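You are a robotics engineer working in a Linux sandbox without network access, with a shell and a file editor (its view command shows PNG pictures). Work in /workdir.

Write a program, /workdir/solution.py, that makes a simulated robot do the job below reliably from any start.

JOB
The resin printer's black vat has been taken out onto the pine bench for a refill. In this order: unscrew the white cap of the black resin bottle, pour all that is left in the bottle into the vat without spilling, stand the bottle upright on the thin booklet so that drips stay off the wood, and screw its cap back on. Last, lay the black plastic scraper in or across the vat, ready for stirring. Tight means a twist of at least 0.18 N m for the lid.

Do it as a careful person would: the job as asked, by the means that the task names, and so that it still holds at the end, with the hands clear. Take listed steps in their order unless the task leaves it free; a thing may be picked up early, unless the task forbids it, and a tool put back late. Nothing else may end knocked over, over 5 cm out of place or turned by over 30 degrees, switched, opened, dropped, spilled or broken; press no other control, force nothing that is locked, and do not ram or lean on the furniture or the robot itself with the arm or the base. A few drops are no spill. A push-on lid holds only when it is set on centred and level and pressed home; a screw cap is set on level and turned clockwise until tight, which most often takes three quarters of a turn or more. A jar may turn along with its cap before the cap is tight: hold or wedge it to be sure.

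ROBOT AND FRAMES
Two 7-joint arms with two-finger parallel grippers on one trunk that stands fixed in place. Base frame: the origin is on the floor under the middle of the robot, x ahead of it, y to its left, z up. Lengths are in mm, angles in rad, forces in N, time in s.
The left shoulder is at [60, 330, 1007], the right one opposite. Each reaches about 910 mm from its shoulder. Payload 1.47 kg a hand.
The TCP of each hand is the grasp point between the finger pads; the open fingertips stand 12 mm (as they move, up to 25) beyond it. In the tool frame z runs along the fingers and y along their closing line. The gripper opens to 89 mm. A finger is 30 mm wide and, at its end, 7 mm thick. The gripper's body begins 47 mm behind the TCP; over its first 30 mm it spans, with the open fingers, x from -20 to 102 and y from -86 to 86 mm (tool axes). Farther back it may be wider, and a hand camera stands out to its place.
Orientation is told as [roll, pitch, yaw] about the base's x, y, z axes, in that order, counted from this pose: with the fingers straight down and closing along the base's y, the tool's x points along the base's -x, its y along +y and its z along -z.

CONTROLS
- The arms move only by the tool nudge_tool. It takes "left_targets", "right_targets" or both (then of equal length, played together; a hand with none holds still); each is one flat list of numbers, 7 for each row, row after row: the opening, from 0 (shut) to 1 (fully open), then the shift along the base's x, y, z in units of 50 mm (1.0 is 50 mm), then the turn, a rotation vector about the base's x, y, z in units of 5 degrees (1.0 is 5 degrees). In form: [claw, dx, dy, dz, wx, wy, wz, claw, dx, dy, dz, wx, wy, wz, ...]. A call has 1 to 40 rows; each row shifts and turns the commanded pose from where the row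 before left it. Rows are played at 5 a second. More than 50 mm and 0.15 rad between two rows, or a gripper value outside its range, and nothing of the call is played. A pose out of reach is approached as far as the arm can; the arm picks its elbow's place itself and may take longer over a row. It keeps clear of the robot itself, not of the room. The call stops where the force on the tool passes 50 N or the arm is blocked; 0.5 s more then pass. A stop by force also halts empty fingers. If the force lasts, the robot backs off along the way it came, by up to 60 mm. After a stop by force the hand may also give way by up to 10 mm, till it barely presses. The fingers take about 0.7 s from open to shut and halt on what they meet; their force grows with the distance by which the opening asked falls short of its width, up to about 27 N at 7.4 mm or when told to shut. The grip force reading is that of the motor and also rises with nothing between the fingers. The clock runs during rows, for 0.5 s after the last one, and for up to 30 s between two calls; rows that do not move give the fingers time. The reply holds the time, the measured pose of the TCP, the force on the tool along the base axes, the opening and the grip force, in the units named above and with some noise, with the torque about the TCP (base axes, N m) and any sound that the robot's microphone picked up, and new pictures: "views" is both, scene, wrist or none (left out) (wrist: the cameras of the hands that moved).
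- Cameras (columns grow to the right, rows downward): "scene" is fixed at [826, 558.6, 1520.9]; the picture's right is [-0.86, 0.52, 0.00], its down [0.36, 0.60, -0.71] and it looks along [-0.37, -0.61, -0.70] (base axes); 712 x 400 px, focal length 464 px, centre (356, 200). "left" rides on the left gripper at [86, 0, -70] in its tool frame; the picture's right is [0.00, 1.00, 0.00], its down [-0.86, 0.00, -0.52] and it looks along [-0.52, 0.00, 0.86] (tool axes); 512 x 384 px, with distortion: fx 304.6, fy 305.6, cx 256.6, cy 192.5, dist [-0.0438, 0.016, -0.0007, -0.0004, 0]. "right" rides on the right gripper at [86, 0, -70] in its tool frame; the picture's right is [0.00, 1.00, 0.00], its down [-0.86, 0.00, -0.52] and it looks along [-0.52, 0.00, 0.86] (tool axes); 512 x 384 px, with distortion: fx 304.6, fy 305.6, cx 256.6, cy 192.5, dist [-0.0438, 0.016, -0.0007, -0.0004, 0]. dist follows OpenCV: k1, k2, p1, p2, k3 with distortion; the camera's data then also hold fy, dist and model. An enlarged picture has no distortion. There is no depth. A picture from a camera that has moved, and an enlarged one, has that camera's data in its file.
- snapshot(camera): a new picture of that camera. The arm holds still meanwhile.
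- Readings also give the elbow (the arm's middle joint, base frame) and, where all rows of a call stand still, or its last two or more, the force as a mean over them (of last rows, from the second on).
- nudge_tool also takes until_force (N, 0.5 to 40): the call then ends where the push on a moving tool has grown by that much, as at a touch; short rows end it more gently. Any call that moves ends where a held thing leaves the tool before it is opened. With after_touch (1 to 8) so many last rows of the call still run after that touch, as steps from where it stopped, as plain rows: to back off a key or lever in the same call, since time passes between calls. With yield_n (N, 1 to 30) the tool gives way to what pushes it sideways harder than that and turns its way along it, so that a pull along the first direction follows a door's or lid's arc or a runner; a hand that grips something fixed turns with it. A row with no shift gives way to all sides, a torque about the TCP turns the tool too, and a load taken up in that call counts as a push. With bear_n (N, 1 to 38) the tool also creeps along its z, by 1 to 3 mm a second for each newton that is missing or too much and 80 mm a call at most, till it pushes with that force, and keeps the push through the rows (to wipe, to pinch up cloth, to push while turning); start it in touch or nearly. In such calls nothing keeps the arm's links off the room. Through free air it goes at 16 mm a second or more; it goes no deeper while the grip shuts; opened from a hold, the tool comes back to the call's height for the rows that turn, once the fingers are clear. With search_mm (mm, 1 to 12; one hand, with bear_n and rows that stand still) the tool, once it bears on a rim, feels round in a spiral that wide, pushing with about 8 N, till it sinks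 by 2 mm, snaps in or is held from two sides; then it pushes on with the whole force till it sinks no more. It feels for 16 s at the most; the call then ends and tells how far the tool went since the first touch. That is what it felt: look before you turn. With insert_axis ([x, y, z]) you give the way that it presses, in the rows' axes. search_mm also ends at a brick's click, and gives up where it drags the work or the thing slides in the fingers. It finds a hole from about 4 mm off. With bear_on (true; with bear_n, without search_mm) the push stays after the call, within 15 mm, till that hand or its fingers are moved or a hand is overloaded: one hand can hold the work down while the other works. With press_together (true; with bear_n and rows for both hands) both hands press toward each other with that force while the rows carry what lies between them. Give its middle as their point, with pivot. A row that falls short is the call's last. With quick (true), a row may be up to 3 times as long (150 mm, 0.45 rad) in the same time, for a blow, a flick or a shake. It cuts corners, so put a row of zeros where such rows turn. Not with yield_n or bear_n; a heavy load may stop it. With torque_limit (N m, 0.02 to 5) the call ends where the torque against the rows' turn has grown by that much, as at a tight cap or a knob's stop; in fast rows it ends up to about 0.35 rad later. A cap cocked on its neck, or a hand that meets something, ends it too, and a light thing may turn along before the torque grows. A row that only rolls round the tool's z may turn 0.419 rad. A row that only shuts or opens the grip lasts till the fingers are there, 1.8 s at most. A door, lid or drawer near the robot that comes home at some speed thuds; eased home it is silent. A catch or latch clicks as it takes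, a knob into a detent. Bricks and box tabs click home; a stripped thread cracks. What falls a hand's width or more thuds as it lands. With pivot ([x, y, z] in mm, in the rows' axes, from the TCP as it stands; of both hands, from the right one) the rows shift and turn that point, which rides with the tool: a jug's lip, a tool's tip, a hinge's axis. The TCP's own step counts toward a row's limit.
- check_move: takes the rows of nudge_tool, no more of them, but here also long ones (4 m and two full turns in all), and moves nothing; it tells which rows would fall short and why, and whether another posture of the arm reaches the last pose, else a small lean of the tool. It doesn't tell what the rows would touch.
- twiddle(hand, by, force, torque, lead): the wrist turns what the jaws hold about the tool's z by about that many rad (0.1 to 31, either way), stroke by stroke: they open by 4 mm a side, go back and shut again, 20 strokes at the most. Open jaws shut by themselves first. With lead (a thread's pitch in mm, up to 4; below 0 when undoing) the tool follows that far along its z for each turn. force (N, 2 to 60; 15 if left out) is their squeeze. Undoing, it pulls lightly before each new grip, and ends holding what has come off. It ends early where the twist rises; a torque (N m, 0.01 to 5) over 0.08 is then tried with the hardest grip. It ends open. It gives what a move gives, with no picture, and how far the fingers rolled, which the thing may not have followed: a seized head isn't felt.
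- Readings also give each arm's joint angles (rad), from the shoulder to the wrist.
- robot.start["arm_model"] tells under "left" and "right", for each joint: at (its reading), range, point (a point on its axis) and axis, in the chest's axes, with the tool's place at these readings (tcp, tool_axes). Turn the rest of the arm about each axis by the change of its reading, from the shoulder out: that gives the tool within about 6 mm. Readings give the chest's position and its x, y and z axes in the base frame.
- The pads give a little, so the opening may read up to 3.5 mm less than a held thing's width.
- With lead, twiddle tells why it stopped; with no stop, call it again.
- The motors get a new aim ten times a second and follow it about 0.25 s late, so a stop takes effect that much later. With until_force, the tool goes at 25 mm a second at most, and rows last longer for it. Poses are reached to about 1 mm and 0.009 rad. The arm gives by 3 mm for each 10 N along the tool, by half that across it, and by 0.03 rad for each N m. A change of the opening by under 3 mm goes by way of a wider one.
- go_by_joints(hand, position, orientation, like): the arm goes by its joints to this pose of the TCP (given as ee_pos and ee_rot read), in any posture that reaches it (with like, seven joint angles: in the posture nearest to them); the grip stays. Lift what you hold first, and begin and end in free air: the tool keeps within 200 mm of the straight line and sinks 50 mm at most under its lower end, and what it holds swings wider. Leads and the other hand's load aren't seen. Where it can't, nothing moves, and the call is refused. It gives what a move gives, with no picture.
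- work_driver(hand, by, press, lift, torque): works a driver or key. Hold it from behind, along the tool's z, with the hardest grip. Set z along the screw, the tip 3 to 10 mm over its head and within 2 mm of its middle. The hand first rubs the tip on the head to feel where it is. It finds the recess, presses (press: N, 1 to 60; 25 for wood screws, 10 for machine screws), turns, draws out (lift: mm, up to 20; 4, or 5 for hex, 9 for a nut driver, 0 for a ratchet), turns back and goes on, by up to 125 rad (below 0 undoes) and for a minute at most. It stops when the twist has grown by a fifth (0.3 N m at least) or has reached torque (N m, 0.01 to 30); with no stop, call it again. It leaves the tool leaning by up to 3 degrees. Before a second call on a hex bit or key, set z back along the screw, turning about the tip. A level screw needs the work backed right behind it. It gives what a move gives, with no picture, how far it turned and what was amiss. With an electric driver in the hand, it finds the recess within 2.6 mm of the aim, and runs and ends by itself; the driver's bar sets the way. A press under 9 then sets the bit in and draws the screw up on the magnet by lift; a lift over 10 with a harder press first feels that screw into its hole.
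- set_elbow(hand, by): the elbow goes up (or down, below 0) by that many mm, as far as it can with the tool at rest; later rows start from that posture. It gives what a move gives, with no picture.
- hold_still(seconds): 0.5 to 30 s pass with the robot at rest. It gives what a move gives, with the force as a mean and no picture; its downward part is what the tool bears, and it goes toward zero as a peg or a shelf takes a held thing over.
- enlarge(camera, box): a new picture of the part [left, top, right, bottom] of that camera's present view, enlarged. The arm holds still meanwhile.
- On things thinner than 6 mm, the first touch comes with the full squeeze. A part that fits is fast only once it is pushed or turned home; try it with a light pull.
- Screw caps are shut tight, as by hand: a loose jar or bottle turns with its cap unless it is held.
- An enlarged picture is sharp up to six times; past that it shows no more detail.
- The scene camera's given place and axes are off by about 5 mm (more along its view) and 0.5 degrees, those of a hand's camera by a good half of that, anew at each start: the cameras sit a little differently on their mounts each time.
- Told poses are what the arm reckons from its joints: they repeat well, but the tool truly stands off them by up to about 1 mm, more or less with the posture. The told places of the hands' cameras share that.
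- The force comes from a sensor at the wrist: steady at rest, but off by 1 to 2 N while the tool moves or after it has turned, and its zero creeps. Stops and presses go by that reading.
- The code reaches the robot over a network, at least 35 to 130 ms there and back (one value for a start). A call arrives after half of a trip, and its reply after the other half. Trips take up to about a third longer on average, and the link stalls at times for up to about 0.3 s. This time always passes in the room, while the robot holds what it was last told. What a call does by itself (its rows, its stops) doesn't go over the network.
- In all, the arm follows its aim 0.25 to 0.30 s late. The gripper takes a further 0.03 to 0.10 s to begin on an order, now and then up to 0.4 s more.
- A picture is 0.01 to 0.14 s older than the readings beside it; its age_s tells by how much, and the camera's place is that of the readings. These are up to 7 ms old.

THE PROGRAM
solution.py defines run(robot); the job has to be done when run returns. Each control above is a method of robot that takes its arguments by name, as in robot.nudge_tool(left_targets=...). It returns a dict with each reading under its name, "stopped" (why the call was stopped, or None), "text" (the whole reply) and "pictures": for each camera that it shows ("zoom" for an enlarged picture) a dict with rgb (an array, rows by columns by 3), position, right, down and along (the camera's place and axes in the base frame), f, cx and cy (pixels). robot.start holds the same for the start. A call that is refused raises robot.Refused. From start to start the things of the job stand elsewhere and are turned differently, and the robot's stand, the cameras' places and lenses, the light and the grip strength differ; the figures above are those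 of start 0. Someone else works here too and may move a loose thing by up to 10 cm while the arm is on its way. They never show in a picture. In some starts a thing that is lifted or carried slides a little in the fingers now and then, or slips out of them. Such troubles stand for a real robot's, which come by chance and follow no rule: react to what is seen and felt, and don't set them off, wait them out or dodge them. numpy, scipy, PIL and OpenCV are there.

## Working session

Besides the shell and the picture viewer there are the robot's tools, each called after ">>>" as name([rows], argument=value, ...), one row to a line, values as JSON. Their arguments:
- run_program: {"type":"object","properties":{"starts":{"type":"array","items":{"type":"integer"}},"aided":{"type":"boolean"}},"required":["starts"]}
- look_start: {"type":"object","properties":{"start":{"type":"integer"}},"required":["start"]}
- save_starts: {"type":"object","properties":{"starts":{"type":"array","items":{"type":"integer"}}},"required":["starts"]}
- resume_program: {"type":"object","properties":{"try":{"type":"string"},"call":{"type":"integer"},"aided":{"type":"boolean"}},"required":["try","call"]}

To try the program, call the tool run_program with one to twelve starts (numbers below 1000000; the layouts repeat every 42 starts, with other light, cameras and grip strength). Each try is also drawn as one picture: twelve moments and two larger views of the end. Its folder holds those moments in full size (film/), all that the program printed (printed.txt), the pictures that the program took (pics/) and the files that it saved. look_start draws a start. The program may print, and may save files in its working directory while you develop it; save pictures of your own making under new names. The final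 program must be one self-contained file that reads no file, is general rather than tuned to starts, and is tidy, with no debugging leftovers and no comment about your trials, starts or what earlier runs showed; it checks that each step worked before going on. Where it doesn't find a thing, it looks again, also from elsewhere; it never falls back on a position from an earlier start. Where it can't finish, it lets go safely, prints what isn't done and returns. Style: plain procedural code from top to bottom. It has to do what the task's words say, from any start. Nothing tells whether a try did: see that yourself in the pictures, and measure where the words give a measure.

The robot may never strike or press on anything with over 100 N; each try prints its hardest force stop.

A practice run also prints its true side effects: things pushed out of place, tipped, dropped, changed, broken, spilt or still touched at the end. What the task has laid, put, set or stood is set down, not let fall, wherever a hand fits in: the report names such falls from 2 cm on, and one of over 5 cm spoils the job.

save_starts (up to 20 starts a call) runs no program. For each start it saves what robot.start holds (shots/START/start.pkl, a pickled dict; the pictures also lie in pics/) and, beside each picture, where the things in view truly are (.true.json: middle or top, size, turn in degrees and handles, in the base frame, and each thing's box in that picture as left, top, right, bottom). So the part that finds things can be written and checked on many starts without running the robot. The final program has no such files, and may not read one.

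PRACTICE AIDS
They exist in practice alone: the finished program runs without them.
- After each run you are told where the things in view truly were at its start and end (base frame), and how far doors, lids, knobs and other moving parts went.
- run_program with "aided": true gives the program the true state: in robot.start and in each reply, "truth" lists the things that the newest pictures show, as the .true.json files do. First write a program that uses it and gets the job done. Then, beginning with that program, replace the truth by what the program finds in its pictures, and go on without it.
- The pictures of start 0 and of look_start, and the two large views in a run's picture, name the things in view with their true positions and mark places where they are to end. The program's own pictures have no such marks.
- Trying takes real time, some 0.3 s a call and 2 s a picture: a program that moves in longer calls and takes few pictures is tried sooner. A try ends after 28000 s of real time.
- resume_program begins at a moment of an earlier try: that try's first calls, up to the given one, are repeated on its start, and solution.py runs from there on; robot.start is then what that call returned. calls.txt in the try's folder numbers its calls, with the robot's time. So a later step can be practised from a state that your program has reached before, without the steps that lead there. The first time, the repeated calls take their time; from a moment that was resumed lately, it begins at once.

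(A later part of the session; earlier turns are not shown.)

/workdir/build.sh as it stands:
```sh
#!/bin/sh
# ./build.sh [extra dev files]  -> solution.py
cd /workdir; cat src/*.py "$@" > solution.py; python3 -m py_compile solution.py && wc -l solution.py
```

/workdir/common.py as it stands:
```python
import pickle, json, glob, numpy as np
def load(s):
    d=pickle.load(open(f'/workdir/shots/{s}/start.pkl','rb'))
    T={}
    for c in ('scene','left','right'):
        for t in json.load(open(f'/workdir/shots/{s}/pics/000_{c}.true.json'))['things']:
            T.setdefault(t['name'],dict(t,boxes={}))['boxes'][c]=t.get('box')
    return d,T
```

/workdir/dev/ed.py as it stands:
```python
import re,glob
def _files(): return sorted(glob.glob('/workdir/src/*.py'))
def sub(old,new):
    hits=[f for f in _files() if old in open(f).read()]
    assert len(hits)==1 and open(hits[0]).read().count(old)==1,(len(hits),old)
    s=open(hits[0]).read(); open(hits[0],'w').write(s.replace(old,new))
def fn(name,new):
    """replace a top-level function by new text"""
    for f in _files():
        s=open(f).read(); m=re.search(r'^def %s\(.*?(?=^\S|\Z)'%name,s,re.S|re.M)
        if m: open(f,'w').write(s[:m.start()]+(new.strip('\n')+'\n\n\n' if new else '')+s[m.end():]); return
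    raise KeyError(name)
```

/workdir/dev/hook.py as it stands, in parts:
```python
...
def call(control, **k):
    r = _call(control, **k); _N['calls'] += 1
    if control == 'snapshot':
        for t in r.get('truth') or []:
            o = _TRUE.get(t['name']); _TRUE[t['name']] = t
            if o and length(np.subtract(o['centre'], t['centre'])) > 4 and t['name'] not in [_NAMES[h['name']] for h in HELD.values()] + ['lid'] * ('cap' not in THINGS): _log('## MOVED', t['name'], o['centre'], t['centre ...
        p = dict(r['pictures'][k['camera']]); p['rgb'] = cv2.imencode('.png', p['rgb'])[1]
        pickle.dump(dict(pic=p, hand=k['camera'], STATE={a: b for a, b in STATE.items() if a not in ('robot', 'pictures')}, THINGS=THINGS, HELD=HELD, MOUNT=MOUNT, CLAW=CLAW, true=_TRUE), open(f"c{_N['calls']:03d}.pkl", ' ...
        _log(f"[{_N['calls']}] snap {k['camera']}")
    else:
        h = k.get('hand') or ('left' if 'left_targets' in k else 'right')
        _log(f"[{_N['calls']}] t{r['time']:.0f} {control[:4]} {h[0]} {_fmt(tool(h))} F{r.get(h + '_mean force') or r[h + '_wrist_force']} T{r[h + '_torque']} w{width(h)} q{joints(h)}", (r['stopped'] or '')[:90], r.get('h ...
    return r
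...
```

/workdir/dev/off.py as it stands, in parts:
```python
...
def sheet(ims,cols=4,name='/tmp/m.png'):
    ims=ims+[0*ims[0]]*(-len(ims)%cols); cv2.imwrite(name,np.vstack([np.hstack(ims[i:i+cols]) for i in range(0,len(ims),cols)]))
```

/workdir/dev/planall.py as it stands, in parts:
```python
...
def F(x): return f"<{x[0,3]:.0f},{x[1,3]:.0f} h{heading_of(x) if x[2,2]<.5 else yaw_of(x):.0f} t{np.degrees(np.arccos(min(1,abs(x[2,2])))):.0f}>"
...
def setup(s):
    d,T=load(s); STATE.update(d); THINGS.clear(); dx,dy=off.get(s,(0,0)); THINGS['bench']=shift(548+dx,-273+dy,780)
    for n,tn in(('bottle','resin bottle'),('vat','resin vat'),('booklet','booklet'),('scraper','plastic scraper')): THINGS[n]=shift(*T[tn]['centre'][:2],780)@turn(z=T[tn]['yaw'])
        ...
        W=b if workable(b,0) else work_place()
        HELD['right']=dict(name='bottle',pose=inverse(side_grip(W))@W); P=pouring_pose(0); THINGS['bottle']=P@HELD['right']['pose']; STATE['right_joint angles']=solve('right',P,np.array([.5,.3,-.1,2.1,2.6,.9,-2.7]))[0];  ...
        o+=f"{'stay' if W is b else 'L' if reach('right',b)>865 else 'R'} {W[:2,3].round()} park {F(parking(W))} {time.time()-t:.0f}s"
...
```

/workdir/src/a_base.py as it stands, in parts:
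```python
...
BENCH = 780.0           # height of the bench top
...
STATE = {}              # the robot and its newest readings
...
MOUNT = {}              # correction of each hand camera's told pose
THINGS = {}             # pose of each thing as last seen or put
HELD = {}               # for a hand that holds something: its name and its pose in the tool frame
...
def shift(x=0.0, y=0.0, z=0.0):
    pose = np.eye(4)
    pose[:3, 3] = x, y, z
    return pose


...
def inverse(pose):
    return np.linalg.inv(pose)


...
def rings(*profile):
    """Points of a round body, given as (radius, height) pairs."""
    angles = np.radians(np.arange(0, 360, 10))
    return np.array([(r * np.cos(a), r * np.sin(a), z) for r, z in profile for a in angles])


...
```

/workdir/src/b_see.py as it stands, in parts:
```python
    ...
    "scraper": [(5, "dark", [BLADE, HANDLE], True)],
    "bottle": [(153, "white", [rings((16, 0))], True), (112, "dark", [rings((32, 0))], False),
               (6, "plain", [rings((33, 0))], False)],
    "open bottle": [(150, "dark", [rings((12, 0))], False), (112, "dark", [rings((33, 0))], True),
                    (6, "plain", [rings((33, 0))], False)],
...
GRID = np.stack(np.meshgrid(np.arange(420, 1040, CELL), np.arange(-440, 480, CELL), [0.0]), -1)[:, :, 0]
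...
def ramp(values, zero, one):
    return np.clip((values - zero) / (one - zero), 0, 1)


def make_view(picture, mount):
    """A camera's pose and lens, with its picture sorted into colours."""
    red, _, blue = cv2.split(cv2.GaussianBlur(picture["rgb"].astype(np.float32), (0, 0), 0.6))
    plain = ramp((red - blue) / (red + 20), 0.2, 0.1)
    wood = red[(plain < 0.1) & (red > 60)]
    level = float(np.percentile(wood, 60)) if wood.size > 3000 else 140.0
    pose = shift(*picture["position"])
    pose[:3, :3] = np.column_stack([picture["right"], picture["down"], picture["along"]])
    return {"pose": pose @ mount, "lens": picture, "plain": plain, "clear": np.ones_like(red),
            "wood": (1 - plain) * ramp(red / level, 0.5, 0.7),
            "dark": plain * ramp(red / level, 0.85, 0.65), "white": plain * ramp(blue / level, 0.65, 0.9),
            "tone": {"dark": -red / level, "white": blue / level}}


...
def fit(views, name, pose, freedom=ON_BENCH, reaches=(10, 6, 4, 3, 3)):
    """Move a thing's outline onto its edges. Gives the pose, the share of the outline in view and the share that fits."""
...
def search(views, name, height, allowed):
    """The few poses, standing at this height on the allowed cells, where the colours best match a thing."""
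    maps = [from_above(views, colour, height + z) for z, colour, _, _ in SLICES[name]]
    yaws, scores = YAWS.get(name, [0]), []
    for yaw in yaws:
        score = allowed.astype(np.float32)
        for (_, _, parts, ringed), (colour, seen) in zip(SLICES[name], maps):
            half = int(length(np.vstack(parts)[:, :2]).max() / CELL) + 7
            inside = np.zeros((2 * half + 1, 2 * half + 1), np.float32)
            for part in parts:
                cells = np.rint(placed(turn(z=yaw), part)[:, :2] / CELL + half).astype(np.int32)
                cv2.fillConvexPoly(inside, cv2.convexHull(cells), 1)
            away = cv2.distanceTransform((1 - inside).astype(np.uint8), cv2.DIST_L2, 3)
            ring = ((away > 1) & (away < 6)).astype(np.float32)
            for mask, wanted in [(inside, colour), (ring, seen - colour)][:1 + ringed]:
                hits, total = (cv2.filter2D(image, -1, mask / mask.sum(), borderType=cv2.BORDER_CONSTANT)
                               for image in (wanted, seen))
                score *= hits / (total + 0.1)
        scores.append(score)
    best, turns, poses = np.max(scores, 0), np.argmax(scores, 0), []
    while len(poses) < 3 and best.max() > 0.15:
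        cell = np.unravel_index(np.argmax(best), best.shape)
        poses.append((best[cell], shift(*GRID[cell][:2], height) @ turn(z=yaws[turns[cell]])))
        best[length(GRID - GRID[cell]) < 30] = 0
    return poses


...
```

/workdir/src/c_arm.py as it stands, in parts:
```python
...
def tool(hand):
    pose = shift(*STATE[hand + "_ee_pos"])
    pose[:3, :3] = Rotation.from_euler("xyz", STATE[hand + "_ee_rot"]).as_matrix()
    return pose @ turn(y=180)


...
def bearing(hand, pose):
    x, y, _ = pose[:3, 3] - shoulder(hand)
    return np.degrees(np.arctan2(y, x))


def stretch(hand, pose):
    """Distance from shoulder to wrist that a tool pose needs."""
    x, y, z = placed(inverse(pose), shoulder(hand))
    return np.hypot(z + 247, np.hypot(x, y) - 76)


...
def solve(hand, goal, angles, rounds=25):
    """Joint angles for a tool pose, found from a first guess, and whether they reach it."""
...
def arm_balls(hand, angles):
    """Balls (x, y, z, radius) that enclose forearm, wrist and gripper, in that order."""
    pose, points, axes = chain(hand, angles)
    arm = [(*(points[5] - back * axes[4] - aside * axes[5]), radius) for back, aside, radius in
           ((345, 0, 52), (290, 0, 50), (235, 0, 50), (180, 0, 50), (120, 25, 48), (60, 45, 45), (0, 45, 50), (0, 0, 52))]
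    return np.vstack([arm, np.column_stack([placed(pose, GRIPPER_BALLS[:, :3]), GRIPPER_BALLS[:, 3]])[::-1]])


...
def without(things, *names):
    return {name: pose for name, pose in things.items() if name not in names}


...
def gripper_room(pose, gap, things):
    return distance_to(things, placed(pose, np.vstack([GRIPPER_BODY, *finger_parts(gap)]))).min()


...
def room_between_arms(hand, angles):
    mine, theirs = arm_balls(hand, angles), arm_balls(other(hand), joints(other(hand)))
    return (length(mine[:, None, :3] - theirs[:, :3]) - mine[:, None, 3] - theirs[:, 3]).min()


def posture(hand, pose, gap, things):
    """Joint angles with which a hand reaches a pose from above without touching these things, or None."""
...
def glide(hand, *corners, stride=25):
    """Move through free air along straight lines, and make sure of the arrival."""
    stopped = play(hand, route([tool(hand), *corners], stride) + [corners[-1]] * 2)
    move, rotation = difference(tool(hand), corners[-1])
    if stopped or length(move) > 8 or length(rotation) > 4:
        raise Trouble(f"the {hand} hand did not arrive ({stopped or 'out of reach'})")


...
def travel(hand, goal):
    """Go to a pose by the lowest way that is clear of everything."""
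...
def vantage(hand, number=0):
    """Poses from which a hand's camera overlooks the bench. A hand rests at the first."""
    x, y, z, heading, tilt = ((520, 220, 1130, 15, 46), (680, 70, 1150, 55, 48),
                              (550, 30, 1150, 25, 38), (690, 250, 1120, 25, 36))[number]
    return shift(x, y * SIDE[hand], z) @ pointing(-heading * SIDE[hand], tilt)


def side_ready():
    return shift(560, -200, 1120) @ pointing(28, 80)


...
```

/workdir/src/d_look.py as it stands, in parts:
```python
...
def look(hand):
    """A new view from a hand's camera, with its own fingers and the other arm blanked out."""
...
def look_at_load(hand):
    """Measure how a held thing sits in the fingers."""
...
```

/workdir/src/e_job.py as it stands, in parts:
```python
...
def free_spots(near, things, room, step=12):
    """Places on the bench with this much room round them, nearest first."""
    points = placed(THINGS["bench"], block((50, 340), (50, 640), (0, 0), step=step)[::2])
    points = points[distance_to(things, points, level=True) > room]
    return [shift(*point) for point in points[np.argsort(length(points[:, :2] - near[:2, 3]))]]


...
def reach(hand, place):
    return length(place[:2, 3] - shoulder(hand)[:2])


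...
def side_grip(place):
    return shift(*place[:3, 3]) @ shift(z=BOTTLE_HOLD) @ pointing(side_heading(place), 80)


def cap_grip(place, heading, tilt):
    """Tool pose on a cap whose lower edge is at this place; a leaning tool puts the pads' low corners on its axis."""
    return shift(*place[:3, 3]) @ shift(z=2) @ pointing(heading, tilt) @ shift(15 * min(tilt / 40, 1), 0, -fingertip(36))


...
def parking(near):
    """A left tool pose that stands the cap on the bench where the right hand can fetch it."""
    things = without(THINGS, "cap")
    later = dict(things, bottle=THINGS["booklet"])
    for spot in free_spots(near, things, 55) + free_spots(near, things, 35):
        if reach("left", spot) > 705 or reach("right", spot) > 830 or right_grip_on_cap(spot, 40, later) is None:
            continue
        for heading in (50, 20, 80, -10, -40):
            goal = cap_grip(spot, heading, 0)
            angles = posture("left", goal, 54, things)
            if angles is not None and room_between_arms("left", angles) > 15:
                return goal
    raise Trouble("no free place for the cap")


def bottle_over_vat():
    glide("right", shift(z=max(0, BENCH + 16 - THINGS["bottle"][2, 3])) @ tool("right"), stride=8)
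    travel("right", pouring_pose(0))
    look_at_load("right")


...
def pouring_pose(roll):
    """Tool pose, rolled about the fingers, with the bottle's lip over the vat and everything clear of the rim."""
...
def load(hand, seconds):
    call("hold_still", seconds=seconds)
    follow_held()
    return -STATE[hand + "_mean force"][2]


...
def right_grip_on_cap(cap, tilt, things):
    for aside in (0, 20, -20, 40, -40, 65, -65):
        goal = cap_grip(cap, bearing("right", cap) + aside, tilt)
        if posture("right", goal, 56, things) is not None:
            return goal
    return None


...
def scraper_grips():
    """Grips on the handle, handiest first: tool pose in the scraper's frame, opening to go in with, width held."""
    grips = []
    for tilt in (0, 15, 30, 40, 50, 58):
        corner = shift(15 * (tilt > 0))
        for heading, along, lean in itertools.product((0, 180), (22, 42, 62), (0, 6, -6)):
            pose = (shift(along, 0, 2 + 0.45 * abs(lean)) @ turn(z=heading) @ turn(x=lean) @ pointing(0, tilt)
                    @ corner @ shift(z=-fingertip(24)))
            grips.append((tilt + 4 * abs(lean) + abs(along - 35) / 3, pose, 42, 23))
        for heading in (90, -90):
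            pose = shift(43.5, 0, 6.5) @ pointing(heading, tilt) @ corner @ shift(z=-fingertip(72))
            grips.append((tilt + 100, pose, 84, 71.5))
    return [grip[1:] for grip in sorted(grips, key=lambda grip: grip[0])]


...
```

```bash
cd /workdir && python3 - <<'E'
exec(open('/workdir/dev/ed.py').read())
fn('bottle_over_vat','''
def bottle_over_vat(aside=0):
    glide("right", shift(z=max(0, BENCH + 16 - THINGS["bottle"][2, 3])) @ tool("right"), stride=8)
    travel("right", shift(aside / 3, -aside) @ pouring_pose(0))
    look_at_load("right")
''')
sub('''        bottle_over_vat()
        goal''','''        bottle_over_vat(aside=100)
        goal''')
sub('reach("right", spot) > 830','reach("right", spot) > 845')
s=open('/workdir/dev/planall.py').read().replace("P=pouring_pose(0)","P=shift(33,-100)@pouring_pose(0)")
open('/workdir/dev/planall.py','w').write(s)
E
python3 dev/planall.py | cut -c1-3,62-110 | paste - - ; ./build.sh dev/hook.py
```

```text
 0  no free place for the cap screw 650 0 0 36	 1  no free place for the cap screw 714 15 0 32
 2  no free place for the cap screw 690 15 0 32	 3  no free place for the cap screw 545 0 0 36
 4  no free place for the cap screw 645 0 0 36	 5  no free place for the cap screw 683 0 0 36
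 6  no free place for the cap screw 613 0 0 36	 7  no free place for the cap screw 597 0 0 36
 8  no free place for the cap screw 707 15 0 32	 9  no free place for the cap screw 653 0 0 36
10  L [706. 175.] park <694,175 h50 t0> 0s screw 791	11  no free place for the cap screw 598 0 0 36
12  no free place for the cap screw 635 0 0 36	13  no free place for the cap screw 696 15 0 32
14  no free place for the cap screw 618 0 0 36	15  no free place for the cap screw 591 0 0 36
16  no free place for the cap screw 602 0 0 36	17  no free place for the cap screw 601 0 0 36
18  no free place for the cap screw 627 0 0 36	19  no free place for the cap screw 703 15 0 32
20  no free place for the cap screw 545 0 0 36	21  no free place for the cap screw 746 15 0 32
22  no free place for the cap screw 768 28 0 28	23  no free place for the cap screw 813 40 0 28
24  L [691. 237.] park <668,143 h50 t0> 1s screw 732	25  no free place for the cap screw 678 0 0 36
26  no free place for the cap screw 687 0 0 36	27  no free place for the cap screw 661 0 0 36
28  no free place for the cap screw 849 46 0 20	29  no free place for the cap screw 734 15 0 32
1342 solution.py
```

>>> run_program(starts=[5], aided=true)

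```text
start 5: the program ran to its end; ended at 502 s after 385 calls; force stops 0; side effects: none; picture: runs/010_start5/film.png
truly, at the start (base frame, mm): resin bottle middle [754.0, 174.0, 859.0], turned 127.0 degrees; resin vat middle [620.0, 50.0, 795.0], turned 90.0 degrees; booklet middle [732.0, -210.0, 782.0], turned -82.0 degrees; plastic scraper middle [894.0, -156.0, 786.0], turned -86.0 degrees; lid middle [754.0, 174.0, 933.0], turned 127.0 degrees
truly, at the end (base frame, mm): resin bottle middle [754.0, 174.0, 859.0], turned 127.0 degrees; resin vat middle [620.0, 50.0, 795.0], turned 90.0 degrees; booklet middle [732.0, -210.0, 782.0], turned -82.0 degrees; plastic scraper middle [800.0, -75.0, 786.0], turned -140.0 degrees; lid middle [754.0, 174.0, 933.0], turned 127.0 degrees; wash and cure station door middle [951.0, 52.0, 1127.0], turned to 0.0 degrees (shut 0.0, open 110.0); wash and cure station mode dial middle [939.0, 150.0, 844.0], turned to -0.0 degrees (shut 0.0, open 70.0); wash tub middle [1092.0, 55.0, 1105.0], turned -90.0 degrees; wash and cure station start button middle [947.0, -5.0, 832.0], slid to -0.0 (shut 0.0, open 3.0); wash and cure station power switch middle [945.0, -60.0, 826.0], turned to -7.0 degrees (shut -7.0, open 7.0)
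truly, parts that move: tile case front clasp turns from 0 (shut) to 60 (open) degrees: -0 at the start, -0 to -0 on the way, -0 at the end; wash and cure station door turns from 0 (shut) to 110 (open) degrees: 0 at the start, 0 to 0 on the way, 0 at the end; wash and cure station mode dial turns from 0 (shut) to 70 (open) degrees: -0 at the start, -0 to -0 on the way, -0 at the end; wash and cure station power switch turns from -7 (shut) to 7 (open) degrees: -7 at the start, -7 to -7 on the way, -7 at the end; wash and cure station start button slides from 0 (shut) to 3 (open) mm: -0 at the start, -0 to -0 on the way, -0 at the end; resin printer print button slides from 0 (shut) to 3 (open) mm: -0 at the start, -0 to -0 on the way, -0 at the end
unscrew_cap: the bottle could not be gripped
unscrew_cap: the bottle could not be gripped
unscrew_cap: the bottle could not be gripped
not done: unscrew_cap
calls 385 time 501.3
```

```bash
cd /workdir && sed -e 's/ T\[[^]]*\]//' runs/010_start5/log.txt | cut -c1-170 | head -150
```

```text
[1] t3 go_b r <519,-220,1130 h15 t46> F[-0.6, -0.9, -0.2] w88.8 q[-0.3 -0.6  0.4  2.4  0.6  0.5 -0.5]  
[2] t4 nudg r <519,-220,1130 h15 t46> F[-0.84, -1.21, -0.11] w88.8 q[-0.3 -0.6  0.4  2.4  0.6  0.5 -0.5]  
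[3] t7 go_b l <520,220,1130 h-15 t46> F[-0.6, 0.0, 0.2] w88.8 q[-0.3 -0.6  0.4  2.4  0.6  0.5 -0.5]  
[4] t8 nudg l <520,220,1130 h-15 t46> F[-0.13, -0.07, 0.05] w88.8 q[-0.3 -0.6  0.4  2.4  0.6  0.5 -0.5]  
[5] t11 nudg r <551,-30,1150 h25 t38> F[-0.7, -0.99, -0.11] w88.8 q[-0.5 -0.2  0.9  1.9  0.2  0.7 -0. ]  
## MOVED plywood card [737.0, 372.0, 806.0] [740.0, 373.0, 802.0] 0
## MOVED plywood card [740.0, 373.0, 798.0] [740.0, 374.0, 794.0] 0
## MOVED plywood card [740.0, 374.0, 794.0] [737.0, 372.0, 790.0] 0
## MOVED plywood card [737.0, 372.0, 790.0] [738.0, 371.0, 786.0] 0
## MOVED plywood card [738.0, 371.0, 786.0] [740.0, 372.0, 782.0] 0
[6] snap right
[7] t13 nudg r <520,-220,1130 h15 t46> F[-0.91, -1.52, -0.09] w88.8 q[-0.3 -0.6  0.4  2.4  0.6  0.5 -0.5]  
## MOVED plywood card [740.0, 372.0, 782.0] [737.0, 372.0, 806.0] 0
## MOVED plywood card [737.0, 372.0, 806.0] [740.0, 373.0, 802.0] 0
## MOVED plywood card [740.0, 373.0, 798.0] [740.0, 374.0, 794.0] 0
## MOVED plywood card [740.0, 374.0, 794.0] [737.0, 372.0, 790.0] 0
## MOVED plywood card [737.0, 372.0, 790.0] [738.0, 371.0, 786.0] 0
## MOVED plywood card [738.0, 371.0, 786.0] [740.0, 372.0, 782.0] 0
[8] snap right
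 < fit (<525,-218,1128 h15 t46>,0.84,0.86) 
< calibrate True [ 0.5  4.4 -2.6]
[9] t15 nudg l <550,30,1150 h-25 t38> F[0.17, -0.51, 0.04] w88.8 q[-0.4 -0.2  0.9  1.9  0.2  0.7 -0. ]  
[10] snap left
[11] t18 nudg l <520,220,1130 h-15 t46> F[-0.16, 0.22, -0.01] w88.8 q[-0.3 -0.6  0.4  2.4  0.6  0.5 -0.5]  
## MOVED plywood card [740.0, 372.0, 782.0] [737.0, 372.0, 806.0] 0
## MOVED plywood card [737.0, 372.0, 806.0] [740.0, 373.0, 802.0] 0
## MOVED plywood card [740.0, 373.0, 798.0] [740.0, 374.0, 794.0] 0
## MOVED plywood card [740.0, 374.0, 794.0] [737.0, 372.0, 790.0] 0
## MOVED plywood card [737.0, 372.0, 790.0] [738.0, 371.0, 786.0] 0
## MOVED plywood card [738.0, 371.0, 786.0] [740.0, 372.0, 782.0] 0
[12] snap left
 < fit (<519,219,1128 h-15 t46>,0.74,0.89) 
< calibrate True [-1.6 -1.5 -1. ]
< find_bench_corner <555,-272,780 h0 t0> 
> locate bottle _
 < search () 
< False 
> locate vat _
 < search ((0.73,<618,49,780 h90 t0>),(0.53,<648,52,780 h90 t0>),(0.48,<627,79,780 h84 t0>)) 
 < fit (<620,49,780 h90 t0>,4.00,0.67) 
 < fit (<638,49,780 h90 t0>,4.00,0.26) 
 < fit (<620,52,780 h90 t0>,4.00,0.81) 
< True vat <620,49,780 h90 t0> ERR [-0.5 -1.4  0. ] -0.2 truetilt 0
> locate booklet _
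 < search ((0.85,<735,-209,780 h96 t0>),(0.65,<711,388,780 h0 t0>),(0.55,<705,-212,780 h96 t0>)) 
 < fit (<733,-209,780 h99 t0>,3.93,1.00) 
 < fit (<707,386,780 h1 t0>,2.61,0.39) 
 < fit (<697,-214,780 h99 t0>,3.69,0.63) 
< True booklet <733,-209,780 h99 t0> ERR [1.1 1.2 0. ] 0.6 truetilt 0
> locate scraper _
 < search ((0.80,<894,-152,780 h-84 t0>),(0.57,<939,-95,780 h18 t0>),(0.52,<840,-98,780 h168 t0>)) 
 < fit (<894,-154,780 h-86 t0>,3.76,0.95) 
 < fit (<936,-87,780 h24 t0>,3.05,0.50) 
 < fit (<846,-92,780 h164 t0>,4.00,0.36) 
< True scraper <894,-154,780 h-86 t0> ERR [0.4 1.6 0. ] -0.4 truetilt 0
> find bottle
 ## MOVED plywood card [740.0, 372.0, 782.0] [737.0, 372.0, 806.0] 0
 ## MOVED plywood card [737.0, 372.0, 806.0] [740.0, 373.0, 802.0] 0
 ## MOVED plywood card [740.0, 373.0, 798.0] [740.0, 374.0, 794.0] 0
 ## MOVED plywood card [740.0, 374.0, 794.0] [737.0, 372.0, 790.0] 0
 ## MOVED plywood card [737.0, 372.0, 790.0] [738.0, 371.0, 786.0] 0
 ## MOVED plywood card [738.0, 371.0, 786.0] [740.0, 372.0, 782.0] 0
 [13] snap right
 ## MOVED plywood card [740.0, 372.0, 782.0] [737.0, 372.0, 806.0] 0
 ## MOVED plywood card [737.0, 372.0, 806.0] [740.0, 373.0, 802.0] 0
 ## MOVED plywood card [740.0, 373.0, 798.0] [740.0, 374.0, 794.0] 0
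 ## MOVED plywood card [740.0, 374.0, 794.0] [737.0, 372.0, 790.0] 0
 ## MOVED plywood card [737.0, 372.0, 790.0] [738.0, 371.0, 786.0] 0
 ## MOVED plywood card [738.0, 371.0, 786.0] [740.0, 372.0, 782.0] 0
 [14] snap left
 > locate bottle _ 1000
  < search () 
 < False 
 > travel left <520,220,1130 h-15 t46>
  [15] t20 nudg l <520,220,1130 h-15 t46> F[-0.01, -0.11, 0.01] w88.8 q[-0.3 -0.6  0.4  2.4  0.6  0.5 -0.5]  
 ## MOVED plywood card [740.0, 372.0, 782.0] [737.0, 372.0, 806.0] 0
 ## MOVED plywood card [737.0, 372.0, 806.0] [740.0, 373.0, 802.0] 0
 ## MOVED plywood card [740.0, 373.0, 798.0] [740.0, 374.0, 794.0] 0
 ## MOVED plywood card [740.0, 374.0, 794.0] [737.0, 372.0, 790.0] 0
 ## MOVED plywood card [737.0, 372.0, 790.0] [738.0, 371.0, 786.0] 0
 ## MOVED plywood card [738.0, 371.0, 786.0] [740.0, 372.0, 782.0] 0
 [16] snap right
 ## MOVED plywood card [740.0, 372.0, 782.0] [737.0, 372.0, 806.0] 0
 ## MOVED plywood card [737.0, 372.0, 806.0] [740.0, 373.0, 802.0] 0
 ## MOVED plywood card [740.0, 373.0, 798.0] [740.0, 374.0, 794.0] 0
 ## MOVED plywood card [740.0, 374.0, 794.0] [737.0, 372.0, 790.0] 0
 ## MOVED plywood card [737.0, 372.0, 790.0] [738.0, 371.0, 786.0] 0
 ## MOVED plywood card [738.0, 371.0, 786.0] [740.0, 372.0, 782.0] 0
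 [17] snap left
 > locate bottle _ 1000
  < search () 
 < False 
 > travel right <520,-220,1130 h15 t46>
  [18] t22 nudg r <520,-219,1130 h15 t46> F[-0.83, -1.28, -0.25] w88.8 q[-0.3 -0.6  0.4  2.4  0.6  0.5 -0.5]  
 ## MOVED plywood card [740.0, 372.0, 782.0] [737.0, 372.0, 806.0] 0
 ## MOVED plywood card [737.0, 372.0, 806.0] [740.0, 373.0, 802.0] 0
 ## MOVED plywood card [740.0, 373.0, 798.0] [740.0, 374.0, 794.0] 0
 ## MOVED plywood card [740.0, 374.0, 794.0] [737.0, 372.0, 790.0] 0
 ## MOVED plywood card [737.0, 372.0, 790.0] [738.0, 371.0, 786.0] 0
 ## MOVED plywood card [738.0, 371.0, 786.0] [740.0, 372.0, 782.0] 0
 [19] snap right
 ## MOVED plywood card [740.0, 372.0, 782.0] [737.0, 372.0, 806.0] 0
 ## MOVED plywood card [737.0, 372.0, 806.0] [740.0, 373.0, 802.0] 0
 ## MOVED plywood card [740.0, 373.0, 798.0] [740.0, 374.0, 794.0] 0
 ## MOVED plywood card [740.0, 374.0, 794.0] [737.0, 372.0, 790.0] 0
 ## MOVED plywood card [737.0, 372.0, 790.0] [738.0, 371.0, 786.0] 0
 ## MOVED plywood card [738.0, 371.0, 786.0] [740.0, 372.0, 782.0] 0
 [20] snap left
 > locate bottle _ 1000
  < search () 
 < False 
 > travel left <680,70,1150 h-55 t48>
  [21] t25 nudg l <680,69,1149 h-55 t48> F[0.24, -0.17, 0.11] w88.8 q[-0.1  0.2  0.4  1.6  0.6  0.7 -1. ]  
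 [22] snap right
 [23] snap left
 > locate bottle _ 1000
  < search ((0.18,<753,172,780 h0 t0>)) 
  < fit (<753,173,780 h-1 t0>,1.22,0.58) 
 < True bottle <753,173,780 h-1 t0> ERR [-0.7 -1.4  0. ] truetilt 0
> make_scraper_handy
 < scraper_plan ((right,<897,-198,809 h4 t40>,84,71.50,<798,-74,780 h-140 t0>),False) 
 > take scraper _
  < scraper_plan ((right,<897,-198,809 h4 t40>,84,71.50,<798,-74,780 h-140 t0>),False) 
  > travel left <520,220,1130 h-15 t46>
   [24] t30 nudg l <520,220,1130 h-15 t46> F[-0.56, 0.24, 0.04] w88.8 q[-0.3 -0.6  0.4  2.4  0.6  0.5 -0.5]  
  [25] t31 go_b l <520,220,1130 h-15 t46> F[-0.2, 0.0, 0.2] w88.8 q[-0.3 -0.6  0.4  2.4  0.6  0.5 -0.4]  
  [26] t32 nudg r <520,-220,1130 h15 t46> F[-0.78, -1.24, -0.22] w84.0 q[-0.3 -0.6  0.4  2.4  0.6  0.5 -0.5]  
  > travel right <884,-199,879 h4 t40>
   [27] t36 nudg r <884,-199,880 h4 t40> F[-0.39, -1.36, -0.24] w84.0 q[-0.   1.1  0.3  1.  -0.6  0.5  0.5]  
  ## MOVED plywood card [740.0, 372.0, 782.0] [737.0, 372.0, 806.0] 0
  ## MOVED plywood card [737.0, 372.0, 806.0] [740.0, 373.0, 802.0] 0
  ## MOVED plywood card [740.0, 373.0, 798.0] [740.0, 374.0, 794.0] 0
  ## MOVED plywood card [740.0, 374.0, 794.0] [737.0, 372.0, 790.0] 0
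  [28] snap right
  > locate scraper _
   < search ((0.64,<894,-158,780 h-84 t0>),(0.57,<840,-98,780 h162 t0>),(0.41,<864,-80,780 h132 t0>)) 
   < fit (<894,-155,780 h-86 t0>,0.83,0.94) 
   < fit (<844,-94,780 h164 t0>,0.36,0.76) 
   < fit (<862,-82,780 h134 t0>,0.41,0.22) 
  < True scraper <894,-155,780 h-86 t0> ERR [0.4 0.6 0. ] -0.2 truetilt 0
  [29] t38 nudg r <890,-199,849 h4 t40> F[-0.84, -1.45, -0.27] w84.0 q[-0.   1.2  0.3  0.9 -0.6  0.5  0.5]  
  ## MOVED plywood card [737.0, 372.0, 790.0] [737.0, 372.0, 806.0] 0
  ## MOVED plywood card [737.0, 372.0, 806.0] [740.0, 373.0, 802.0] 0
  ## MOVED plywood card [740.0, 373.0, 798.0] [740.0, 374.0, 794.0] 0
  ## MOVED plywood card [740.0, 374.0, 794.0] [737.0, 372.0, 790.0] 0
  [30] snap right
  > still_there scraper _ 5
   < fit (<894,-156,780 h-86 t0>,0.81,0.94) 
  < True scraper <894,-156,780 h-86 t0> ERR [0.4 0.5 0. ] -0.2 truetilt 0
  [31] t41 nudg r <897,-199,810 h4 t40> F[-0.1, 0.1, 0.0] w84.0 q[ 0.   1.3  0.3  0.8 -0.6  0.4  0.4]  
```

```bash
cd /workdir && sed -i "s/            if o and length/            if o and t['name'] in _NAMES.values() and length/" dev/hook.py && cat > lg <<'E'
#!/bin/sh
# ./lg RUN from to  : compact log
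sed -e 's/ T\[[^]]*\]//; s/ q\[[^]]*\]//; s/ truetilt 0//; s/  */ /g; s/, /,/g' /workdir/runs/$1*/log.txt | grep -v 'plywood\| snap ' | awk -v a="$2" -v b="$3" '{ if (match($0,/^ ?\[[0-9]+\]/)) {s=$0; sub(/^ ?\[/,"",s); n=s+0} if (n>=a && n<=b) print }' | cut -c1-150
E
chmod +x lg; ./lg 010 31 66; cat >> dev/off.py <<'E'
def recall(f):
    """load a logged snapshot; gives the view as look() made it"""
    if not f.endswith('.pkl'): r,n=f.split('/'); f=glob.glob(f'/workdir/runs/{r}*/c{int(n):03d}.pkl')[0]
    d=pickle.load(open(f,'rb')); d['pic']['rgb']=cv2.imdecode(d['pic']['rgb'],1)
    for k in('STATE','THINGS','HELD','MOUNT','CLAW'): globals()[k].clear(); globals()[k].update(d[k])
    if len(MOUNT)<2: MOUNT.update(pickle.load(open(sorted(glob.glob(f[:f.rindex('/')]+'/c*.pkl'))[-1],'rb'))['MOUNT'])
    class R:
        def snapshot(self,camera): return {'pictures':{camera:d['pic']}}
    STATE['robot']=R(); STATE['true']=d['true']; STATE['hand']=d['hand']; return look(d['hand'])
def classes(v):
    im=v['lens']['rgb'][...,::-1]; c=np.dstack([v['white'],v['dark'],v['wood']])*255*(.4+.6*v['clear'][...,None])
    return im,c.astype(np.uint8)
E
python3 - <<'E'
exec(open('/workdir/dev/off.py').read())
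ims=[classes(recall(f'010/{n}')) for n in(8,10,12)]
sheet([i[0] for i in ims]+[i[1] for i in ims],3)
E
```

```text
 [31] t41 nudg r <897,-199,810 h4 t40> F[-0.1,0.1,0.0] w84.0 
 > still_there scraper _ 7
 < fit (<895,-155,780 h-86 t0>,0.64,0.84) 
 < True scraper <895,-155,780 h-86 t0> ERR [0.9 1.1 0. ] -0.4
 [33] t42 nudg r <898,-199,810 h4 t40> F[0.18,-0.04,0.75] w74.9 
 > look_at_load right
 < fit (<895,-157,778 h-86 t2>,0.58,0.93) 
 < scraper <895,-157,778 h-86 t2> ERR [-0. -0.3 -1.7] -0.4 [-20.5 -41.9 25. ]
 < take right 
 [35] t44 nudg r <894,-199,828 h4 t40> F[0.0,0.01,-0.27] w74.9 
 > look_at_load right
 < fit (<891,-158,795 h-86 t1>,0.59,0.93) 
 < scraper <891,-158,795 h-86 t1> ERR [-0.1 0.3 -3. ] -0.1 [-20.9 -41.8 25.7]
 > travel right <767,-101,832 h-50 t40>
 [37] t48 nudg r <767,-100,832 h-50 t40> F[-0.33,0.3,0.11] w74.9 
 > look_at_load right
 < fit (<798,-74,798 h-140 t0>,0.59,0.94) 
 < scraper <798,-74,798 h-140 t0> ERR [-0.6 -0. -2.2] 0.1 truetilt 2 [-21.1 -41.9 25.4]
 > set_down right <767,-101,814 h-50 t40> 8
 [39] t49 nudg r <767,-102,832 h-50 t40> F[-0.01,0.4,-0.08] w74.9 
 [40] t52 nudg r <768,-101,812 h-50 t40> F[0.1,0.3,0.8] w74.9 stopped in row 14 (right hand): the force on the tool changed by as much as was asked; t
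 < set_down True 
 [41] t54 nudg r <767,-101,812 h-50 t40> F[0.02,-0.12,0.26] w84.0 
 [42] t56 nudg r <759,-91,877 h-50 t40> F[-0.13,-0.1,0.07] w84.0 
 ## MOVED plastic scraper [799.0,-74.0,806.0] [800.0,-75.0,786.0] 0
 > locate scraper _
 < search ((0.67,<795,-77,780 h-138 t0>),(0.58,<813,4,780 h108 t0>),(0.43,<843,1,780 h84 t0>)) 
 < fit (<800,-75,780 h-140 t0>,0.83,0.93) 
 < fit (<819,2,780 h110 t0>,0.35,0.75) 
 < fit (<844,4,780 h81 t0>,0.44,0.16) 
 < True scraper <800,-75,780 h-140 t0> ERR [-0.4 0.2 0. ] -0.0
 < scraper_plan ((right,<789,-84,809 h40 t15>,42,23,<620,49,784 h-90 t0>),True) 
> unscrew_cap
 > take bottle _
 > travel right <520,-220,1130 h15 t46>
 [44] t60 nudg r <520,-220,1130 h15 t46> F[-0.25,-0.28,-0.12] w84.0 
 [45] t62 go_b r <520,-220,1130 h15 t46> F[0.3,-0.1,-0.1] w84.0 
 [46] t65 go_b r <560,-200,1120 h28 t80> F[0.7,0.0,0.0] w84.0 
 [47] t67 nudg r <560,-200,1120 h28 t80> F[0.83,-0.22,0.02] w88.8 
 > travel right <686,92,889 h50 t80>
 [48] t70 nudg r <686,93,889 h50 t80> F[1.35,-0.07,-0.24] w88.8 
 > locate bottle _
 < search () 
 < False bottle <753,173,780 h-1 t0> ERR [-0.7 -1.4 0. ]
 > find bottle
 > locate bottle _ 1000
 < search () 
 < False bottle <753,173,780 h-1 t0> ERR [-0.7 -1.4 0. ]
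 > travel right <560,-200,1120 h28 t80>
 [52] t75 nudg r <560,-200,1120 h28 t80> F[0.71,-0.35,0.09] w88.8 
 [53] t78 go_b r <520,-220,1130 h15 t46> F[0.5,-0.2,0.1] w88.8 
 > travel left <520,220,1130 h-15 t46>
 [54] t79 nudg l <520,220,1130 h-15 t46> F[-0.07,0.08,0.18] w88.8 
 > locate bottle _ 1000
 < search () 
 < False bottle <753,173,780 h-1 t0> ERR [-0.7 -1.4 0. ]
 > travel right <520,-220,1130 h15 t46>
 [57] t80 nudg r <520,-220,1130 h15 t46> F[0.45,-0.27,0.11] w88.8 
 > locate bottle _ 1000
 < search () 
 < False bottle <753,173,780 h-1 t0> ERR [-0.7 -1.4 0. ]
 > travel left <680,70,1150 h-55 t48>
 [60] t83 nudg l <680,70,1150 h-55 t48> F[0.41,-0.14,0.34] w88.8 
 > locate bottle _ 1000
 < search ((0.17,<753,172,780 h0 t0>)) 
 < fit (<753,173,780 h8 t0>,1.26,0.57) 
 < True bottle <753,173,780 h8 t0> ERR [-0.8 -1. 0. ]
 > travel left <520,220,1130 h-15 t46>
 [63] t86 nudg l <520,220,1130 h-15 t46> F[-0.47,0.51,0.03] w88.8 
 [64] t87 go_b l <520,220,1130 h-15 t46> F[-0.1,0.3,0.1] w88.8 
 [65] t90 go_b r <560,-200,1121 h28 t80> F[0.9,-0.3,0.1] w88.8 
 [66] t91 nudg r <560,-200,1120 h28 t80> F[0.92,-0.17,-0.06] w88.8 
 > travel right <686,93,889 h50 t80>
```

View /tmp/m.png

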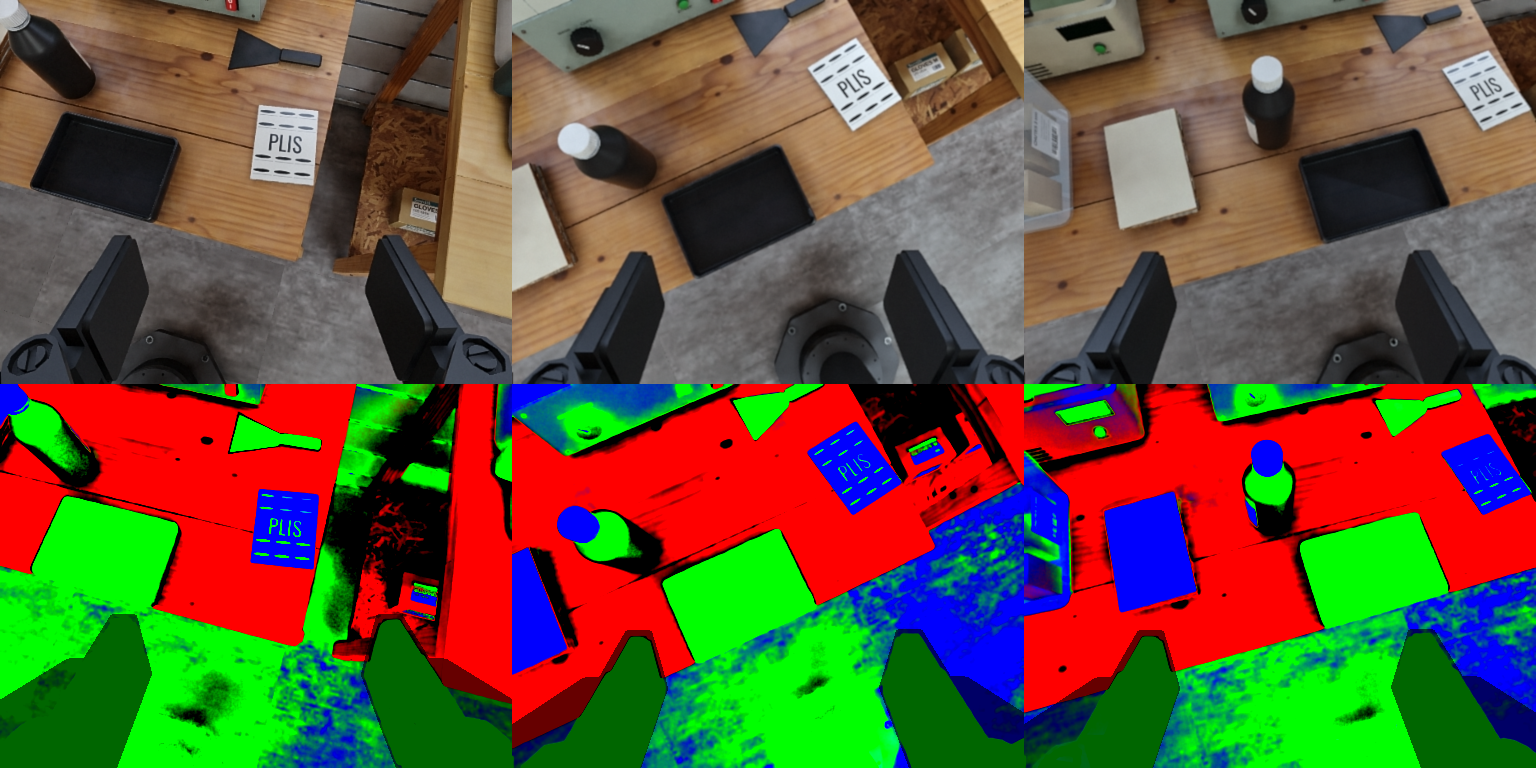

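```bash
cd /workdir && python3 - <<'E'
exec(open('/workdir/dev/ed.py').read())
sub('''    pose = shift(*picture["position"])''','''    plain = np.maximum(plain, ramp(red / level, 0.45, 0.3))
    pose = shift(*picture["position"])''')
sub('84, 71.5','84, 74')
sub('''((520, 220, 1130, 15, 46), (680, 70, 1150, 55, 48),
                              (550, 30, 1150, 25, 38), (690, 250, 1120, 25, 36))''','''((560, 230, 1160, 15, 49), (680, 70, 1150, 55, 48),
                              (580, 40, 1160, 15, 45), (700, 250, 1120, 25, 38))''')
sub('shift(560, -200, 1120)','shift(560, -220, 1130)')
E
python3 - <<'E'
__name__='x'
exec(open('/workdir/dev/planall.py').read())
for n in(8,10,12,49):
    v=recall(f'010/{n}'); THINGS['bench']=shift(550,-272,780); x,y,_=np.moveaxis(GRID-THINGS["bench"][:3,3],-1,0)
    print(n,[(round(s,2),F(p),np.round(fit([v],'bottle',p)[1:],2)) for s,p in search([v],'bottle',780,(x>0)&(x<400)&(y>0)&(y<720))])
setup(0); W=THINGS['bottle']
HELD['right']=dict(name='bottle',pose=inverse(side_grip(W))@W); P=shift(33,-100)@pouring_pose(0); THINGS['bottle']=P@HELD['right']['pose']; q,okk=solve('right',P,np.array([.5,.3,-.1,2.1,2.6,.9,-2.7])); STATE['right_joint angles']=q; HELD.clear()
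print(F(P),q,okk); print(arm_balls('right',q)[:8].T)
things=without(THINGS,'cap'); later=dict(things,bottle=THINGS['booklet'])
for spot in free_spots(W,things,55)[:20:4]:
    g=cap_grip(spot,50,0); a=posture('left',g,54,things); g2=cap_grip(spot,bearing('right',spot),40)
    print(F(spot),reach('right',spot),right_grip_on_cap(spot,40,later) is not None,stretch('right',g2),gripper_room(g2,56,later),a,a is not None and room_between_arms('left',a))
E
```

```text
8 [(np.float32(0.39), '<747,163 h0 t0>', array([0.77, 0.64]))]
10 [(np.float32(0.38), '<750,172 h0 t0>', array([1.  , 0.79])), (np.float32(0.16), '<552,28 h0 t0>', array([1.  , 0.11]))]
12 [(np.float32(0.38), '<753,175 h0 t0>', array([1. , 0.7]))]
49 [(np.float32(0.33), '<750,169 h0 t0>', array([1. , 0.8])), (np.float32(0.32), '<771,196 h0 t0>', array([1.  , 0.79]))]
<642,-41 h52 t80> [ 0.44  0.42 -0.15  2.09  2.35  0.94 -2.65] True
[[ 272.68  304.42  336.16  367.9   383.83  403.5   438.13  471.78]
 [-245.5  -238.62 -231.75 -224.88 -205.44 -188.39 -180.89 -202.39]
 [1300.44 1256.05 1211.67 1167.28 1107.33 1049.69 1001.27 1022.01]
 [  52.     50.     50.     50.     48.     45.     50.     52.  ]]
<679,225 h0 t0> 831.9999098557644 True 614.0479688866303 18.952563717347473 None False
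<679,214 h0 t0> 824.1668095719458 True 606.2491197264711 18.63496808816423 None False
<702,237 h0 t0> 857.1750171347741 True 639.1186680291647 24.68804686921504 None False
<702,214 h0 t0> 841.7390866533406 True 623.7457571327868 20.54525839486233 None False
<714,225 h0 t0> 858.2180200858055 True 640.1575221499381 26.709910418768914 None False
```

```bash
cd /workdir && python3 - <<'E'
exec(open('/workdir/dev/ed.py').read())
sub('''    arm = [(*(points[5] - back * axes[4] - aside''','''    forearm = axes[4] * np.sign(axes[4] @ (points[4] - points[3]))
    arm = [(*(points[5] - back * forearm - aside''')
sub('''(153, "white", [rings((16, 0))], True), (112, "dark", [rings((32, 0))], False)''','''(153, "white", [rings((19, 0))], True), (108, "dark", [rings((34, 0))], False)''')
sub('''(112, "dark", [rings((33, 0))], True)''','''(108, "dark", [rings((35, 0))], True)''')
sub('best.max() > 0.15','best.max() > 0.1')
E
python3 dev/planall.py | sed 's/ [0-9]*s / /g; s/ [0-9]*s$//; s/  */ /g; s/ t0>/>/g' | cut -c1-100; ./build.sh dev/hook.py
```

```text
 0 l42 <789,-17 h-74 t40> direct stay [685. 228.] park <679,225 h50> screw 650 0 0 36
 1 r42 <799,-5 h-0 t30> direct R [656. 275.] park <644,275 h50> screw 714 15 0 32
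 2 r42 <758,-17 h5 t15> direct stay [706. 185.] park <710,190 h50> screw 690 15 0 32
 3 r42 <760,-102 h85 t15> direct R [687. 152.] park <687,152 h50> screw 545 0 0 36
 4 r42 <819,-55 h-0 t30> direct L [598. -58.] park <598,284 h50> screw 645 0 0 36
 5 r84 <897,-199 h4 t40> <791,-76 h-140> R [702. 225.] park <691,225 h50> screw 683 0 0 36
 6 r42 <867,-13 h40 t58> <816,-149 h40> stay [611. 252.] park <610,249 h50> screw 613 0 0 36
 7 r42 <801,-114 h-41 t30> direct stay [597. 228.] park <598,225 h50> screw 597 0 0 36
 8 r42 <765,-42 h5 t15> direct stay [704. 212.] park <702,214 h50> screw 707 15 0 32
 9 r42 <870,-127 h51 t50> direct L [656. 275.] park <644,275 h50> screw 653 0 0 36
10 r42 <913,-142 h1 t58> <793,-150 h20> L [706. 175.] park <706,175 h50> screw 791 28 0 28
11 r84 <892,-88 h6 t50> <864,-149 h160> L [702. 225.] park <691,225 h50> screw 598 0 0 36
12 r42 <802,13 h74 t58> <766,-124 h80> L [641. 287.] park <629,287 h50> screw 635 0 0 36
13 r42 <871,-251 h4 t30> direct R [699. 152.] park <699,152 h50> screw 696 15 0 32
14 r84 <848,-73 h-5 t40> <816,-125 h140> L [702. 225.] park <691,225 h50> screw 618 0 0 36
15 r84 <908,-210 h6 t50> <840,-174 h-120> R [702. 225.] park <691,225 h50> screw 591 0 0 36
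16 r42 <730,-93 h15> direct stay [680. 169.] park <679,164 h50> screw 602 0 0 36
17 l42 <759,36 h-52 t15> direct L [702. 225.] park <691,225 h50> screw 601 0 0 36
18 l84 <831,-6 h-9 t40> <790,-2 h120> stay [644. 206.] park <641,202 h50> screw 627 0 0 36
19 r42 <840,-111 h7 t30> direct L [702. 187.] park <702,187 h50> screw 703 15 0 32
20 r42 <846,-161 h-21 t30> direct R [699. 152.] park <699,152 h50> screw 545 0 0 36
21 r42 <548,-63 h95> direct stay [697. 178.] park <699,181 h50> screw 746 15 0 32
22 r42 <581,-88 h3> direct L [656. 275.] park <644,275 h50> screw 768 28 0 28
23 r42 <811,-73 h60 t30> direct L [702. 225.] park <691,225 h50> screw 813 40 0 28
24 r42 <828,-49 h55 t31> direct L [691. 237.] park <679,237 h50> screw 732 15 0 32
25 l42 <840,-7 h-33 t40> direct stay [675. 232.] park <679,237 h50> screw 678 0 0 36
26 r84 <855,-127 h6 t30> <816,-76 h-120> R [702. 175.] park <702,175 h50> screw 687 0 0 36
27 r42 <776,-105 h-0 t15> direct R [699. 152.] park <699,152 h50> screw 661 0 0 36
28 r42 <829,-3 h54 t40> direct stay [662. 278.] park <648,275 h50> screw 849 46 0 20
29 r42 <818,-49 h11 t30> direct R [710. 190.] park <710,190 h50> screw 734 15 0 32
1344 solution.py
```

>>> run_program(starts=[5], aided=true)

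```text
start 5: the program ran to its end; ended at 428 s after 217 calls; force stops 0; side effects: none; picture: runs/011_start5/film.png
truly, at the start (base frame, mm): resin bottle middle [754.0, 174.0, 859.0], turned 127.0 degrees; resin vat middle [620.0, 50.0, 795.0], turned 90.0 degrees; booklet middle [732.0, -210.0, 782.0], turned -82.0 degrees; plastic scraper middle [894.0, -156.0, 786.0], turned -86.0 degrees; lid middle [754.0, 174.0, 933.0], turned 127.0 degrees
truly, at the end (base frame, mm): resin bottle middle [734.0, -210.0, 863.0], turned -86.0 degrees; resin vat middle [620.0, 50.0, 795.0], turned 90.0 degrees; booklet middle [731.0, -210.0, 782.0], turned -84.0 degrees; plastic scraper middle [619.0, 53.0, 793.0], turned -90.0 degrees; lid middle [734.0, -210.0, 938.0], turned -69.0 degrees; tile case front clasp middle [806.0, 493.0, 966.0], turned to -0.0 degrees (shut 0.0, open 60.0); plywood card middle [737.0, 372.0, 806.0], turned 1.0 degrees; plywood card middle [740.0, 373.0, 802.0], turned 1.0 degrees; plywood card middle [740.0, 373.0, 798.0], turned -1.0 degrees; wash and cure station door middle [951.0, 52.0, 1127.0], turned to 0.0 degrees (shut 0.0, open 110.0); plywood card middle [740.0, 374.0, 794.0], turned 0.0 degrees; wooden tile middle [762.0, 543.0, 938.0], turned -8.0 degrees; plywood card middle [737.0, 372.0, 790.0], turned -1.0 degrees; plywood card middle [738.0, 371.0, 786.0], turned 0.0 degrees; plywood card middle [740.0, 372.0, 782.0], turned 1.0 degrees
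truly, parts that move: tile case front clasp turns from 0 (shut) to 60 (open) degrees: -0 at the start, -0 to -0 on the way, -0 at the end; wash and cure station door turns from 0 (shut) to 110 (open) degrees: 0 at the start, 0 to 0 on the way, 0 at the end; wash and cure station power switch turns from -7 (shut) to 7 (open) degrees: -7 at the start, -7 to -7 on the way, -7 at the end; wash and cure station start button slides from 0 (shut) to 3 (open) mm: -0 at the start, -0 to -0 on the way, -0 at the end; wash and cure station mode dial turns from 0 (shut) to 70 (open) degrees: -0 at the start, -0 to -0 on the way, -0 at the end; resin printer print button slides from 0 (shut) to 3 (open) mm: -0 at the start, -0 to -0 on the way, -0 at the end
calls 217 time 427.6
```

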